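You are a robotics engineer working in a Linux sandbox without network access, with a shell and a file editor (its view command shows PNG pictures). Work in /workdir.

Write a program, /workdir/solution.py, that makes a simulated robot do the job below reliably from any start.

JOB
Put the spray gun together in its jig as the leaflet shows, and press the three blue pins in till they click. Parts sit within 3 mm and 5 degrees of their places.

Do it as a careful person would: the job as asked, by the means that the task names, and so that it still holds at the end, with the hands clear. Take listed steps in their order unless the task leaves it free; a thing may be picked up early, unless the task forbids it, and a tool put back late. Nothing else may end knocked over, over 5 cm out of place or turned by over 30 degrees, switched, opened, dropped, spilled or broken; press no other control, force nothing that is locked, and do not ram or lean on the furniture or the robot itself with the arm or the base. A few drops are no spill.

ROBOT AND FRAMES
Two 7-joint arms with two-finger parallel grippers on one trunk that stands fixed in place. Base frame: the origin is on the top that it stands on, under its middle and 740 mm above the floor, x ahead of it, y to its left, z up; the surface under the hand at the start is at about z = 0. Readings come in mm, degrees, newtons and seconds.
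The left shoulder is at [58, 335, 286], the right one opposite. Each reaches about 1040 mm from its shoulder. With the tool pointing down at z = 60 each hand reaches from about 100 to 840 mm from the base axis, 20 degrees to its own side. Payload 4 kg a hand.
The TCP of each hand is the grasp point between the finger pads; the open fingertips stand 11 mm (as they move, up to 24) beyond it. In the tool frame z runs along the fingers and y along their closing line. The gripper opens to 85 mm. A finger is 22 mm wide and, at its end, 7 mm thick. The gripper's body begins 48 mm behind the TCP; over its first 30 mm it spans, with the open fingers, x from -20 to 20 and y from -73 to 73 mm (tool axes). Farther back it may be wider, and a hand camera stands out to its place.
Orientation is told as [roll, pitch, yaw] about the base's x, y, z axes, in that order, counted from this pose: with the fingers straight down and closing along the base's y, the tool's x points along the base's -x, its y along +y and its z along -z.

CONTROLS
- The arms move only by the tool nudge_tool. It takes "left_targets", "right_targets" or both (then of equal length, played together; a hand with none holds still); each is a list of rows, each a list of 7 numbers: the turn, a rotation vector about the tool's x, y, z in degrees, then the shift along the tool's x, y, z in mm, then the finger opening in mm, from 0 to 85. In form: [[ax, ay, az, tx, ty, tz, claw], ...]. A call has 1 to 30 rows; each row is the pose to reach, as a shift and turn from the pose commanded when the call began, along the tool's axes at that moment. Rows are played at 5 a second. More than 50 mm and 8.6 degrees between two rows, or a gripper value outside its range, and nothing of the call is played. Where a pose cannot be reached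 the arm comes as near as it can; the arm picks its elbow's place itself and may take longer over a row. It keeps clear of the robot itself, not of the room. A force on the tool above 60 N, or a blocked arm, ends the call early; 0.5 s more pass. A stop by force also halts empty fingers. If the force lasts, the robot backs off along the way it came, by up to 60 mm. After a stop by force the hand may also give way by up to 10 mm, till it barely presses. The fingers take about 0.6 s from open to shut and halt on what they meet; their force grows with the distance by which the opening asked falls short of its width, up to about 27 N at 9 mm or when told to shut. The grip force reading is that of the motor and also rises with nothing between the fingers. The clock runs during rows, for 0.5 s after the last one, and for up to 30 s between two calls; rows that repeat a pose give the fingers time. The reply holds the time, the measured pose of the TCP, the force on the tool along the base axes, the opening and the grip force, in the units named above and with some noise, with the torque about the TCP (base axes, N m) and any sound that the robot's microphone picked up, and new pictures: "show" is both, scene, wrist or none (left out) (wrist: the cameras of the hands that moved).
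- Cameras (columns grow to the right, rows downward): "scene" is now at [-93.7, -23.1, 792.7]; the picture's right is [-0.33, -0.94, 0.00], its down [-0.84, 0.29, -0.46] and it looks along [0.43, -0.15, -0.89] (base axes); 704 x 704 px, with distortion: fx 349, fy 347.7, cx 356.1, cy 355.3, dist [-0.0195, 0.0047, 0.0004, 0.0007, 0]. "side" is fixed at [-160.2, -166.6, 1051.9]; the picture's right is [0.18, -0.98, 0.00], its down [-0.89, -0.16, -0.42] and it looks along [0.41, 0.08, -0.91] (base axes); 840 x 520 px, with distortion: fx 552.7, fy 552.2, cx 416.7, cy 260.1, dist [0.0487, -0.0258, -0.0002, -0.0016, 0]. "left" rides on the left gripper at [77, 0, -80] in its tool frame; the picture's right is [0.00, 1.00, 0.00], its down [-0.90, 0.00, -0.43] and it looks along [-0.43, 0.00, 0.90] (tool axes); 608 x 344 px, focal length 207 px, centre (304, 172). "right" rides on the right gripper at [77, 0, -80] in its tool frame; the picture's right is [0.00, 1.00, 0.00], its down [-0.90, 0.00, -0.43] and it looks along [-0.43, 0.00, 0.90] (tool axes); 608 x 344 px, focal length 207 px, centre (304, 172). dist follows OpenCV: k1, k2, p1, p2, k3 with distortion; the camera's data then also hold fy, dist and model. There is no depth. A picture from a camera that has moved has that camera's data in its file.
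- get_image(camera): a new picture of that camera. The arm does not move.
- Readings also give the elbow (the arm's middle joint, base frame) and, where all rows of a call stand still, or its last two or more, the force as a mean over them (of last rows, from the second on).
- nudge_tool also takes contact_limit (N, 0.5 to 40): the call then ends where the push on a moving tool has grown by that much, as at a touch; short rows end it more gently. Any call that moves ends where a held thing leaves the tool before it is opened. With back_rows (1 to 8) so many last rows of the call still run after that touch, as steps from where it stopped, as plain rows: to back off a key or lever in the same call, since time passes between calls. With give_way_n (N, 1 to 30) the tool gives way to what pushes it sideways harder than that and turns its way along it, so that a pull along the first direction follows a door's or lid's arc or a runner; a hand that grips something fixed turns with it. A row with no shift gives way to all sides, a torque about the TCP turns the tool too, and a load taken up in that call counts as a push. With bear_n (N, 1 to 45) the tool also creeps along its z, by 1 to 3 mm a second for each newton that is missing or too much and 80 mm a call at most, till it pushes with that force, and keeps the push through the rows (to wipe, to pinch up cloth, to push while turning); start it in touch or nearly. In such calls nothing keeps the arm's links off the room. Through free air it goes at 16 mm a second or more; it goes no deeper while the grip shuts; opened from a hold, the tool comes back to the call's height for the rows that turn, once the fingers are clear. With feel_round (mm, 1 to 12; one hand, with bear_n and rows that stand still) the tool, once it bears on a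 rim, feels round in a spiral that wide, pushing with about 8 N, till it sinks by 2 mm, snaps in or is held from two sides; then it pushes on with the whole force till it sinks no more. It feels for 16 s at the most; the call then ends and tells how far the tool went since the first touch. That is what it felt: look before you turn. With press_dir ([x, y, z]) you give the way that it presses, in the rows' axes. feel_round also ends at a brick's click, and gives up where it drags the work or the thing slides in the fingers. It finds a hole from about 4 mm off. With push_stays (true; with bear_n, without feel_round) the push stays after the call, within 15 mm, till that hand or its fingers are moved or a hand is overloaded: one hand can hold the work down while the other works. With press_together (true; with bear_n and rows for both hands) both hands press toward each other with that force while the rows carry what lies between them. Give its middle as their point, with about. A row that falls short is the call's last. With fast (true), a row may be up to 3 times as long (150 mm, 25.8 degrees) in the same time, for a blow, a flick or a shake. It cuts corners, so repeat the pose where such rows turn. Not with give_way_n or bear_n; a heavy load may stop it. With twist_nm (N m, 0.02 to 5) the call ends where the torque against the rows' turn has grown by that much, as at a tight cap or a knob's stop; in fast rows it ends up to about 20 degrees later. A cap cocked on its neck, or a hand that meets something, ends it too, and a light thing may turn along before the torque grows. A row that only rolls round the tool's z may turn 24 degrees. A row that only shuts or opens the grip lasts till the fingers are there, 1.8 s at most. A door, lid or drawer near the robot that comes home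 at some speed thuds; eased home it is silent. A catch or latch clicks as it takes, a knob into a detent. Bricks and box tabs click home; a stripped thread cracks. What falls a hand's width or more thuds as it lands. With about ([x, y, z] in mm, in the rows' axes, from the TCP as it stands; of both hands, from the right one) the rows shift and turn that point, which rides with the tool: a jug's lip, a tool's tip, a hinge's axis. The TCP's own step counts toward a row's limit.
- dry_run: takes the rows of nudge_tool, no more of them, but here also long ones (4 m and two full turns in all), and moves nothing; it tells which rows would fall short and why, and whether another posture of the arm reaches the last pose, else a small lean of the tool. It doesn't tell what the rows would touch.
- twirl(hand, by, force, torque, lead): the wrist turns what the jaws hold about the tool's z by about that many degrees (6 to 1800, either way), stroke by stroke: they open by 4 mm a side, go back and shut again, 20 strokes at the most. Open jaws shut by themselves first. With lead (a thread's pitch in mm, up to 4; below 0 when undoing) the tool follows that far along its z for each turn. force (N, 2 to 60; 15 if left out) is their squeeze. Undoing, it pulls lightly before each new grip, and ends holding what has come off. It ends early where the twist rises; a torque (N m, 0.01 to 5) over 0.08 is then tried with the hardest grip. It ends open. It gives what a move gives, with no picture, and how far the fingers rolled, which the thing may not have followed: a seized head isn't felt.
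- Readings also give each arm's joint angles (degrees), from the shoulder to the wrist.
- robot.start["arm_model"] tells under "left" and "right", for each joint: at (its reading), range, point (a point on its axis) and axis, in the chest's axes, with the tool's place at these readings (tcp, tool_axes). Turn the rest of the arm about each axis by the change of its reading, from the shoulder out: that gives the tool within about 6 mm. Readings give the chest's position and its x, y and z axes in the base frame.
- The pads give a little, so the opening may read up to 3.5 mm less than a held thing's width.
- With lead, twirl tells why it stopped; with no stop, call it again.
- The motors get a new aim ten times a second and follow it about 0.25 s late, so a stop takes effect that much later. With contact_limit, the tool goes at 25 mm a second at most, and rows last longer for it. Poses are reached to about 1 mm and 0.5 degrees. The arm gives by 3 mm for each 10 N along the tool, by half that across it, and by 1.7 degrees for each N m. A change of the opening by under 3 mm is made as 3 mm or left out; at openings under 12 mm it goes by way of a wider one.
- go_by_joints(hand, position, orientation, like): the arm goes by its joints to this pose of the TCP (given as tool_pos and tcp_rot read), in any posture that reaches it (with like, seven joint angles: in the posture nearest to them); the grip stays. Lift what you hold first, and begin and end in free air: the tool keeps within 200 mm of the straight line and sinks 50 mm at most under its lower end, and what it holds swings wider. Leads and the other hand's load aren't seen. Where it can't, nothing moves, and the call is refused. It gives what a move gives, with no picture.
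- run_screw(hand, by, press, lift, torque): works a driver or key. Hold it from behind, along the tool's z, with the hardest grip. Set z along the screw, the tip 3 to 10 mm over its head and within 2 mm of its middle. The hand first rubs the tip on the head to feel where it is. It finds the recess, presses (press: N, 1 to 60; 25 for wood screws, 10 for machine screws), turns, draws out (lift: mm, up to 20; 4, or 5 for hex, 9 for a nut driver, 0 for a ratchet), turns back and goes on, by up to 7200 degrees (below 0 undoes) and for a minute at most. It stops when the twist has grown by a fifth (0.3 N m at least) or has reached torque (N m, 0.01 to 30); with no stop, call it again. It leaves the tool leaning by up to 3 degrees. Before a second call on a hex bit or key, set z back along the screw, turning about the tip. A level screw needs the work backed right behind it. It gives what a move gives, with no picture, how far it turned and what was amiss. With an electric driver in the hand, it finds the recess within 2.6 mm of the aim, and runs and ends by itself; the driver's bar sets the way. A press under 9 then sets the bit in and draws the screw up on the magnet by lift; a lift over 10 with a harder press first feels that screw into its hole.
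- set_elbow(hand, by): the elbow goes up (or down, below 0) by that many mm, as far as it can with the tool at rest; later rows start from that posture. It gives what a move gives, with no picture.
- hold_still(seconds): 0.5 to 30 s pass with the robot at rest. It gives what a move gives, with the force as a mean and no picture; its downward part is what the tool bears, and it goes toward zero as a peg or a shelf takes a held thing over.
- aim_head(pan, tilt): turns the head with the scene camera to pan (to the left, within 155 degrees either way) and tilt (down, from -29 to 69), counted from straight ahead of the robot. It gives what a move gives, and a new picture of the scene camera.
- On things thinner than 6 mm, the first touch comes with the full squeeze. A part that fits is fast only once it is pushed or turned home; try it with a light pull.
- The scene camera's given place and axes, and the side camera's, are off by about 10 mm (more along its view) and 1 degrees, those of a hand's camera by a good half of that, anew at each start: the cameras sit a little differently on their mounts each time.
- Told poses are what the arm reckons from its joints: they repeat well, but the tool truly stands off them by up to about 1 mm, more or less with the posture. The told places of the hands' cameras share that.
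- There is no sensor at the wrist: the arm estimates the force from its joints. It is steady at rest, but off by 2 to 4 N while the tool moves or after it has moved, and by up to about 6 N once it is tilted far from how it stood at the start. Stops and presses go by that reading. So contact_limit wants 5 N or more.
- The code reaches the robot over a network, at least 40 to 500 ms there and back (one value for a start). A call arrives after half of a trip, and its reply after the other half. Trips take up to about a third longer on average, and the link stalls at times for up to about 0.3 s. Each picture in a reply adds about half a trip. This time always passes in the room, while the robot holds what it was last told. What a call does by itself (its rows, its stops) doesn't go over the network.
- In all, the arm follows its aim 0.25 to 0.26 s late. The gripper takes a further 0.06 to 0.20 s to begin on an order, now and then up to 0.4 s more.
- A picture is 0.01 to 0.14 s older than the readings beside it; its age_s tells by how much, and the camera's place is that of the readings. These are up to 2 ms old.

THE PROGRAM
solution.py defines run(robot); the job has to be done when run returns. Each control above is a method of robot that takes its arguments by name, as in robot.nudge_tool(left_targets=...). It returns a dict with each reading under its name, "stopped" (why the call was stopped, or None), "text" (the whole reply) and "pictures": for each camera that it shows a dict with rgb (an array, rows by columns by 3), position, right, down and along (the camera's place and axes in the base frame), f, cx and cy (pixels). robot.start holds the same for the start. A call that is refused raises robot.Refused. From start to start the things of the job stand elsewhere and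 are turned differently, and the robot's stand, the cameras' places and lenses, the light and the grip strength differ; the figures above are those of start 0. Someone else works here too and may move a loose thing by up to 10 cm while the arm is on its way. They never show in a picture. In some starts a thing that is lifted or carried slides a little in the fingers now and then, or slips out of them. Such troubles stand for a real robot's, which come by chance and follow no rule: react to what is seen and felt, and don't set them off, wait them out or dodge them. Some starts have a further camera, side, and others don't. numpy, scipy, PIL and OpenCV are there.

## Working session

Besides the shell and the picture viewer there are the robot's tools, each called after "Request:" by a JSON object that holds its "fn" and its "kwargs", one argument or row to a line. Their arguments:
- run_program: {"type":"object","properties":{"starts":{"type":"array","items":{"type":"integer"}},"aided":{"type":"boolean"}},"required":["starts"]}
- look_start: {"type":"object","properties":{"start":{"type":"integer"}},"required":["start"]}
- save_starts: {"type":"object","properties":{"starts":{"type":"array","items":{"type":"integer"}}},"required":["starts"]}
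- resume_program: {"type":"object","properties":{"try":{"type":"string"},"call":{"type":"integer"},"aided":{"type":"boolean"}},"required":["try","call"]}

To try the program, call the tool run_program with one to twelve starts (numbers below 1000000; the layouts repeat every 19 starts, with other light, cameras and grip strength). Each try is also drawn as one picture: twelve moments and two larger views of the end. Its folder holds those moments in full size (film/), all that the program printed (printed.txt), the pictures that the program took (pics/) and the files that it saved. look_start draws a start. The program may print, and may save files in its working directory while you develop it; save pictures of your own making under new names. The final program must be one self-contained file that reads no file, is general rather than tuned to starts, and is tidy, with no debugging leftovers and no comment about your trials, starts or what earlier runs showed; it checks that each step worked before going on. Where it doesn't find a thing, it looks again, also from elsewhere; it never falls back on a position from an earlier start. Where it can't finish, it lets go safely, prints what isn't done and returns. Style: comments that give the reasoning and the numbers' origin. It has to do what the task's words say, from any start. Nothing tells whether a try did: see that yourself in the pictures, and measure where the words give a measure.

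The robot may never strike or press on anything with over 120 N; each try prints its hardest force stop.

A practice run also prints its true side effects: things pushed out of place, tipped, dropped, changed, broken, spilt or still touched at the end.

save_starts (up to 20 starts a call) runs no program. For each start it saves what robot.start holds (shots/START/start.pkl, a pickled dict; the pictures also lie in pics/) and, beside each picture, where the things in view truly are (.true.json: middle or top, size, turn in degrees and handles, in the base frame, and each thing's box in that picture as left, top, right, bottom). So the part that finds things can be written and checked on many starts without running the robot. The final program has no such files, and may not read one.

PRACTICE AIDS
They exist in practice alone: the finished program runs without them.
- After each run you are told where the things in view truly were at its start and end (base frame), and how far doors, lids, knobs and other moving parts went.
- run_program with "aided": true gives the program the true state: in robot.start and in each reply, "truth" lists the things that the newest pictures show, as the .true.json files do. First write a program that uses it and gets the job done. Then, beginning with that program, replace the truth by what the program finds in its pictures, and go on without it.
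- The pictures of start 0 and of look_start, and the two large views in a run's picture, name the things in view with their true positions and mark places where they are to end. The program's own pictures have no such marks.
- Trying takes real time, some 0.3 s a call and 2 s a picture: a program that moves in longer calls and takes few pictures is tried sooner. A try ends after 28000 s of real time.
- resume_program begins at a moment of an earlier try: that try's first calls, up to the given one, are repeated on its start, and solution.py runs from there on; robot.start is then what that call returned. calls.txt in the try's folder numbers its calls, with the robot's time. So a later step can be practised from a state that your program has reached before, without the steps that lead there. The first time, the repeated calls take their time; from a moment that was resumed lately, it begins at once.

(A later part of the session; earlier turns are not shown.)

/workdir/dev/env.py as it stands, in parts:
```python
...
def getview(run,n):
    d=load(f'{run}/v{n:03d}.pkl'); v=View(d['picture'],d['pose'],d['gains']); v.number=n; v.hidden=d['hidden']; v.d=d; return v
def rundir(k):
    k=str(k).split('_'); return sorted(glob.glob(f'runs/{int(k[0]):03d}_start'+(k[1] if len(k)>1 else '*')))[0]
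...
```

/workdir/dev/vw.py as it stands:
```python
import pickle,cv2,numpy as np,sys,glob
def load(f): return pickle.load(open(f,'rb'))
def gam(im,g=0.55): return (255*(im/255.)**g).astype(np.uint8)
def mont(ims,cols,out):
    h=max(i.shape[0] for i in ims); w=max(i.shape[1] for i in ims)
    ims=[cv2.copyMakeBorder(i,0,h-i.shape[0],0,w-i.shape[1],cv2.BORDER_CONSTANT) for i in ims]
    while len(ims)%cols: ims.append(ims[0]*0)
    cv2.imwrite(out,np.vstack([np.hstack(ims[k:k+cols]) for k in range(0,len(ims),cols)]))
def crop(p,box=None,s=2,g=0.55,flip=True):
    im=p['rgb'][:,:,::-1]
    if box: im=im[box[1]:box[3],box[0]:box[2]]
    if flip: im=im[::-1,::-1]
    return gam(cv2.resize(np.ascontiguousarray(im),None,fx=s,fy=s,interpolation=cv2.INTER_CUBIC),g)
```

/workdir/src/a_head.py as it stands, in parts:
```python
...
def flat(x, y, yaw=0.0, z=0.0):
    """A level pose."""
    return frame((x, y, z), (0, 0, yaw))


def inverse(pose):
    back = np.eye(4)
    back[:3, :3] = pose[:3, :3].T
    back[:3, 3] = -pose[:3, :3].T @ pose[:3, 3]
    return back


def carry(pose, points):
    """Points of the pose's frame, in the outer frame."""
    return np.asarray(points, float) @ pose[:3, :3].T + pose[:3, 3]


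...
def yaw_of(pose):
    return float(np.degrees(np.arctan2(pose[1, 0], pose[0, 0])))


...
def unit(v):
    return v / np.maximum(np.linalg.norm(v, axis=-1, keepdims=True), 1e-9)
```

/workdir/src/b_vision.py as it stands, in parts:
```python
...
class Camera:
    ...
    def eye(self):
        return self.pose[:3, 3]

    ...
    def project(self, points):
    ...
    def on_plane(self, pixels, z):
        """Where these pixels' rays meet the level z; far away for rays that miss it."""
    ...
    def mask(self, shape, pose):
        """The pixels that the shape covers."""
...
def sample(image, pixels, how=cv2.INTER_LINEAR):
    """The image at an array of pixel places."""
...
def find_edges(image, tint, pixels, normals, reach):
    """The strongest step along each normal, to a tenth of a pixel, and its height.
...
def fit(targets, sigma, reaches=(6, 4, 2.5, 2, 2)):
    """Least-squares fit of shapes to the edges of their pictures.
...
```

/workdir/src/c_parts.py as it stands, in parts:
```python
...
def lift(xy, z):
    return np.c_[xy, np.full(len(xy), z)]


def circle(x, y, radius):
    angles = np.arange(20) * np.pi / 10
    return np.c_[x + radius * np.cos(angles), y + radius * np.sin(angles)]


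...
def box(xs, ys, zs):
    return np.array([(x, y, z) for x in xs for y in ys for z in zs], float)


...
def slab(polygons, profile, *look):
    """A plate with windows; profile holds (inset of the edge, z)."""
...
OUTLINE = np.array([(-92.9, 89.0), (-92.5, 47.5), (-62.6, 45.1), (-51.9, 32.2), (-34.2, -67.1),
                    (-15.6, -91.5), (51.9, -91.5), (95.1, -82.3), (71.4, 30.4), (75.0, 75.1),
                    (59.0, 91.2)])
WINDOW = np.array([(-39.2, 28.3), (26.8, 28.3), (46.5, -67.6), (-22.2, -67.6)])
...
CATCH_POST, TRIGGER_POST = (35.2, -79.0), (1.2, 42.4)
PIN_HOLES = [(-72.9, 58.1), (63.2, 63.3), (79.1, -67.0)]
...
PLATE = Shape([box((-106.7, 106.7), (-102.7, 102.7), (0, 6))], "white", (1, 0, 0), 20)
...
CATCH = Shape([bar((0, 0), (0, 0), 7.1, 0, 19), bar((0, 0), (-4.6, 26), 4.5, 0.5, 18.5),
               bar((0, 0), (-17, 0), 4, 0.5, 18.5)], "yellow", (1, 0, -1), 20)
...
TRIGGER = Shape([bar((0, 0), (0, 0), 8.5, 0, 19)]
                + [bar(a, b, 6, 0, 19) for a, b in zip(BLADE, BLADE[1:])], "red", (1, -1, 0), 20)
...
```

View /workdir/tmp/a.png

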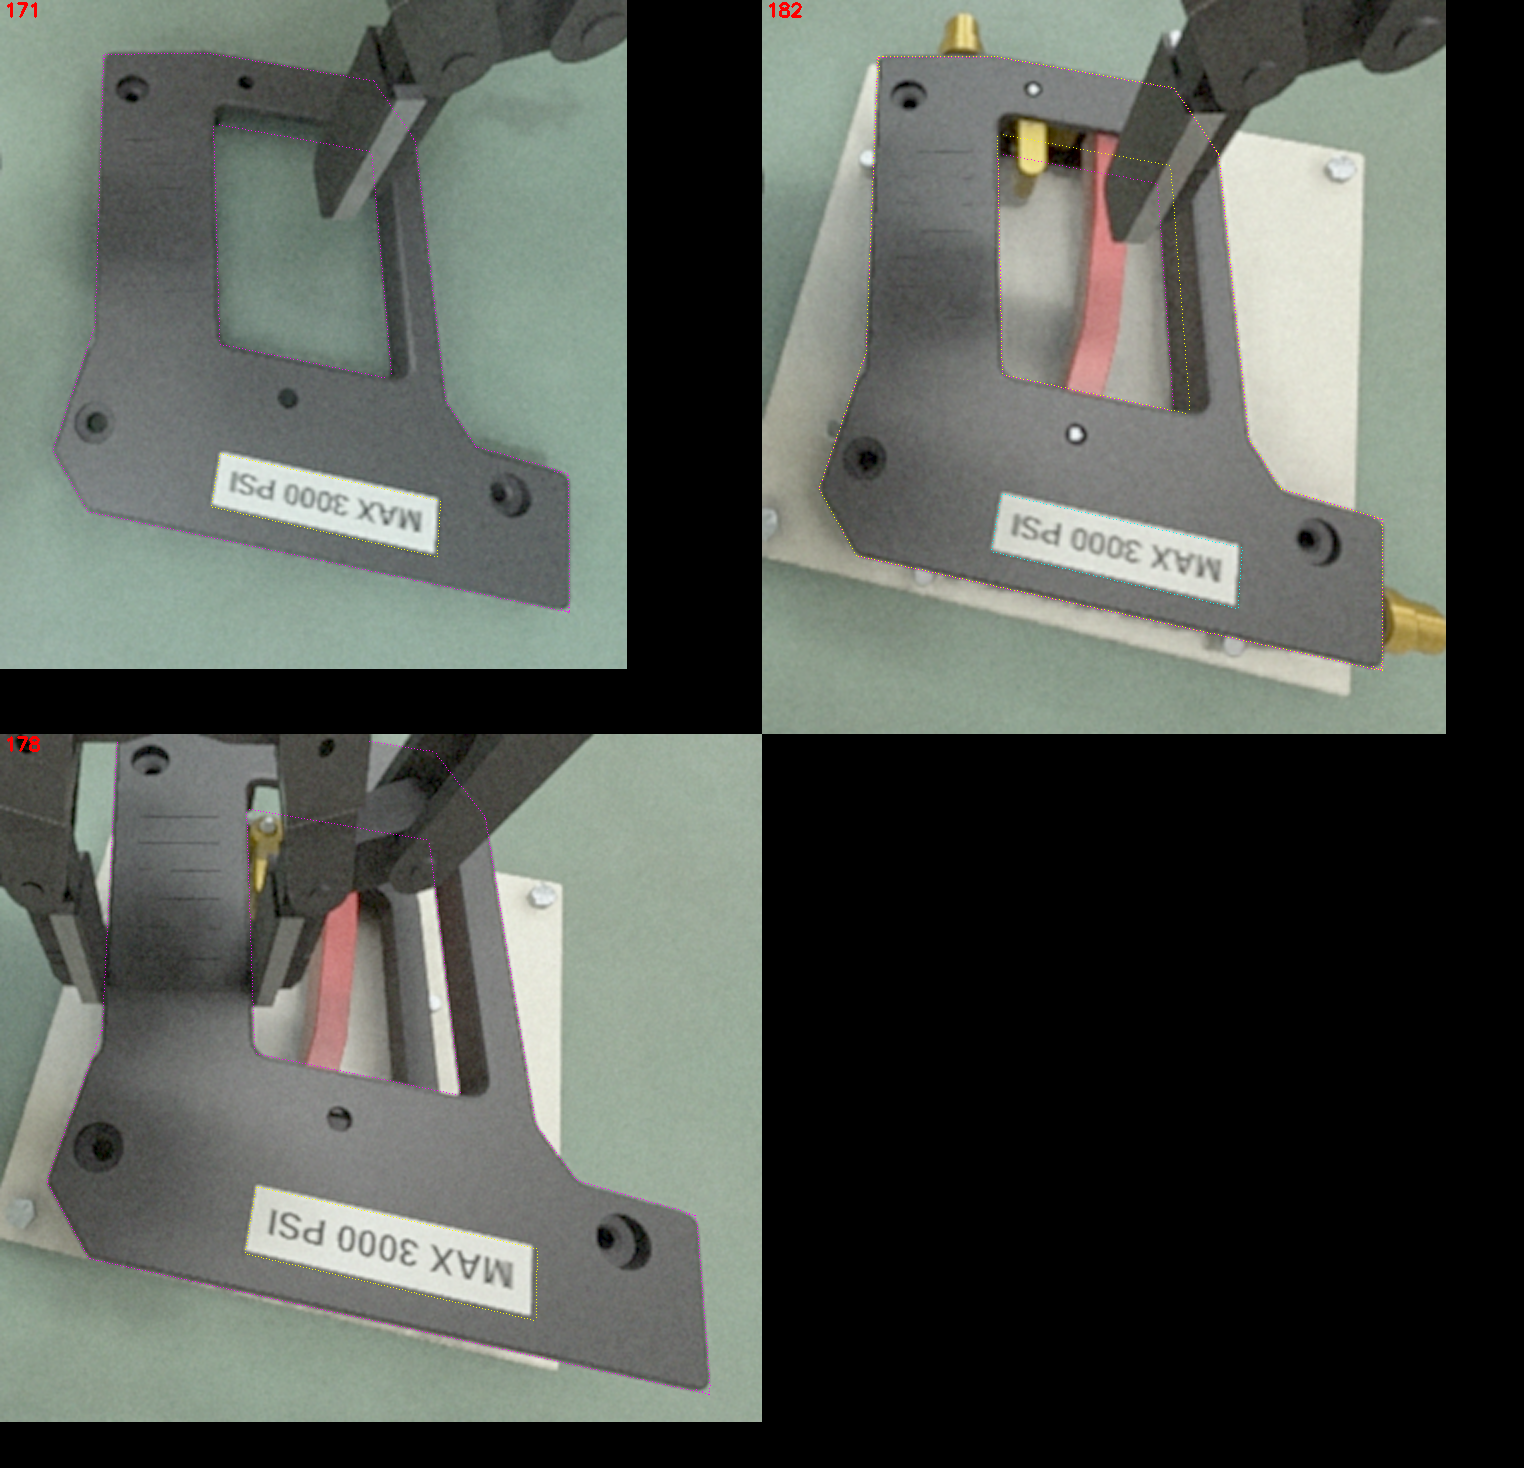

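```bash
cd /workdir; cat > dev/t_cover.py <<'E'
exec(open('dev/env.py').read())
V=[]
for r,ns in (('9_0',(100,102)),('9_2',(169,171))):
    R=rundir(r); fits=[load(f) for f in sorted(glob.glob(R+'/f[0-9]*.pkl'))]
    for n in ns:
        p=[p for F in fits for k,nm,p in F if k==n and nm=='COVER'][0]; V.append((getview(R,n),flat(*p[:2,3],yaw_of(p))))
for prof in ([(0,0),(0,11.5),(2.5,14)],[(0,0),(0,12.5),(1.5,14)],[(0,0),(0,13),(1,14)],[(0,0),(0,14)],[(-.2,0),(-.2,13),(1,14)]):
    C=slab([OUTLINE,WINDOW],prof,"dark",(0.8,-2,0.8),10); out=str(prof)
    for v,p in V:
        x,c,s=fit([(v,C,lambda x:p@flat(*x),v.hidden)],(2,2,1,3),(3,2,2)); out+=f' | z {x[3]:.2f} {s[0]:.2f}'
    print(out)
C=slab([OUTLINE,WINDOW],[(0,0),(0,13),(1,14)],"dark",(0.8,-2,0.8),10)
ims=[]
for v,p in V:
    x,c,s=fit([(v,C,lambda x:p@flat(*x),v.hidden)],(2,2,1,.3),(3,2,2)); p=p@flat(*x)
    res=[]
    for a,b,nrm in (((-50.7,66),(-50.7,80),(-1,0)),((20.6,66),(20.6,80),(1,0)),((-48,64.7),(18,64.7),(0,-1)),((-48,81.3),(18,81.3),(0,1))):
        P=lift(np.linspace(a,b,12),14); px=v.project(carry(p,P)); n=unit(v.project(carry(p,P+(*nrm,0)))-px)
        e,h=find_edges(v.rgb,np.float32([1,1,1]),px,n,3); q=carry(inverse(p),v.on_plane(e,p[2,3]+14)); res.append(np.median(q[:,0 if nrm[0] else 1]))
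    print(np.array(res))
    if v.eye[2]<200:
        for hx,hy in PIN_HOLES:
            G=box(np.arange(-12,12,.1)+hx,np.arange(-12,12,.1)+hy,(14,)).reshape(240,240,3)
            im=np.ascontiguousarray(gam(np.uint8(np.clip(sample(v.rgb,v.project(carry(p,G)),cv2.INTER_CUBIC)[...,::-1]*2,0,255)),.8))
            cv2.circle(im,(120,120),67,(0,255,255),1); cv2.drawMarker(im,(120,120),(0,0,255),cv2.MARKER_CROSS,7); ims.append(im)
            print('   eye',carry(inverse(p),v.eye)-(hx,hy,14))
mont(ims,6,'tmp/a.png')
E
python3 dev/t_cover.py
```

```text
[(0, 0), (0, 11.5), (2.5, 14)] | z 1.48 0.90 | z 1.35 0.86 | z 1.14 0.81 | z 1.43 0.91
[(0, 0), (0, 12.5), (1.5, 14)] | z 0.51 0.89 | z 0.47 0.85 | z 0.19 0.83 | z 0.47 0.90
[(0, 0), (0, 13), (1, 14)] | z 0.01 0.90 | z 0.01 0.85 | z -0.29 0.81 | z -0.01 0.90
[(0, 0), (0, 14)] | z -1.01 0.90 | z -0.95 0.80 | z -1.25 0.82 | z -1.02 0.86
[(-0.2, 0), (-0.2, 13), (1, 14)] | z -0.60 0.89 | z -0.32 0.86 | z -0.88 0.81 | z -0.44 0.88
[-50.32  20.54  64.19  80.81]
[-50.24  20.37  63.92  80.27]
   eye [112.4   21.39 132.48]
   eye [-23.7   16.19 132.48]
   eye [-39.6  146.49 132.48]
[-50.45  20.56  63.88  80.84]
[-50.53  20.24  64.01  80.64]
   eye [113.89   3.37 156.05]
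   eye [-22.21  -1.83 156.05]
   eye [-38.11 128.47 156.05]
```

View /workdir/tmp/a.png

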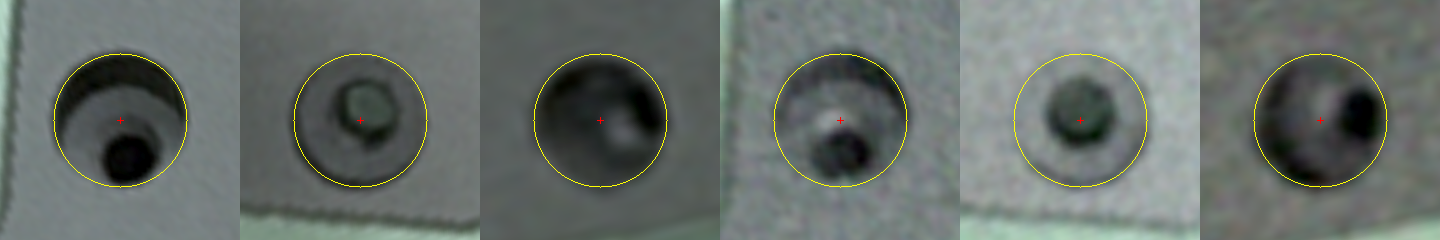

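```bash
cd /workdir; cat > dev/t_shell2.py <<'E'
exec(open('dev/env.py').read())
J={'9_0':flat(364.94,-197.56,-90.3),'9_2':flat(364.59,-147.58,-90.9),'8_1':None}
profs=[[(2.5,6),(0,8.5),(0,20)],[(1,6),(0,7),(0,20)],[(0,6),(0,20)],[(1,6),(0,7),(0,20.5)],[(.8,6),(-.2,7),(-.2,20)]]
for prof in profs:
  S=slab([OUTLINE,WINDOW],prof,"dark",(-1,-1,-1),60); rows=[]
  for r,ns in (('9_0',(32,36,48,52,62,66)),('9_2',(21,25,36,40,51,55))):
    R=rundir(r); jig=J[r]
    for n in ns:
        v=getview(R,n); hid=v.hidden.copy()
        for sh,p in ((CATCH,flat(*CATCH_POST,0,10)),(TRIGGER,flat(*TRIGGER_POST,0,10))): hid|=cv2.dilate(v.mask(sh,jig@p),np.ones((7,7)))
        h2=hid|cv2.dilate(v.mask(S,jig),np.ones((5,5)))
        x,c,s=fit([(v,PLATE,lambda x:jig@flat(*x[:4]),h2),(v,S,lambda x:jig@flat(*x[:4])@flat(*x[4:]),hid)],(1.5,1.5,.7,.7,.5,.5,.3,1),(3.5,2.5,2,1.5)); rows.append([*x[4:],s[1]])
  rows=np.array(rows); print(prof,'z',rows[:,3].mean().round(2),rows[:,3].std().round(2),'share',rows[:,4].mean().round(3),'y',rows[:,1],'x',rows[:,0])
E
python3 dev/t_shell2.py
```

```text
[(2.5, 6), (0, 8.5), (0, 20)] z 0.48 0.2 share 0.847 y [-1.13 -1.46 -0.57  0.17 -0.08 -0.05 -0.41 -0.51 -0.39 -0.23 -0.31 -0.31] x [-0.19  0.14  0.27  0.15  0.25  0.34 -0.14  0.43  0.19  0.13  0.52  0.02]
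[(1, 6), (0, 7), (0, 20)] z 0.53 0.22 share 0.852 y [-0.72 -1.08 -0.56  0.15 -0.08 -0.04 -0.18 -0.29 -0.38 -0.24 -0.3  -0.31] x [-0.34  0.02  0.27  0.14  0.23  0.32 -0.2   0.4   0.18  0.15  0.48 -0.02]
[(0, 6), (0, 20)] z 0.49 0.22 share 0.805 y [-0.4  -0.77 -0.56  0.15 -0.08 -0.04 -0.03 -0.19 -0.38 -0.24 -0.3  -0.32] x [-0.36  0.05  0.28  0.16  0.24  0.33 -0.22  0.37  0.18  0.16  0.49 -0.01]
[(1, 6), (0, 7), (0, 20.5)] z 0.03 0.22 share 0.828 y [-0.58 -0.93 -0.56  0.15 -0.08 -0.04 -0.1  -0.24 -0.38 -0.24 -0.3  -0.31] x [-0.36  0.02  0.27  0.15  0.23  0.32 -0.21  0.4   0.18  0.16  0.49 -0.02]
[(0.8, 6), (-0.2, 7), (-0.2, 20)] z 0.07 0.22 share 0.821 y [-0.39 -0.76 -0.64  0.07 -0.16 -0.13  0.09 -0.03 -0.45 -0.31 -0.44 -0.45] x [-0.37 -0.02  0.28  0.18  0.12  0.22 -0.25  0.34  0.2   0.17  0.49 -0.03]
```

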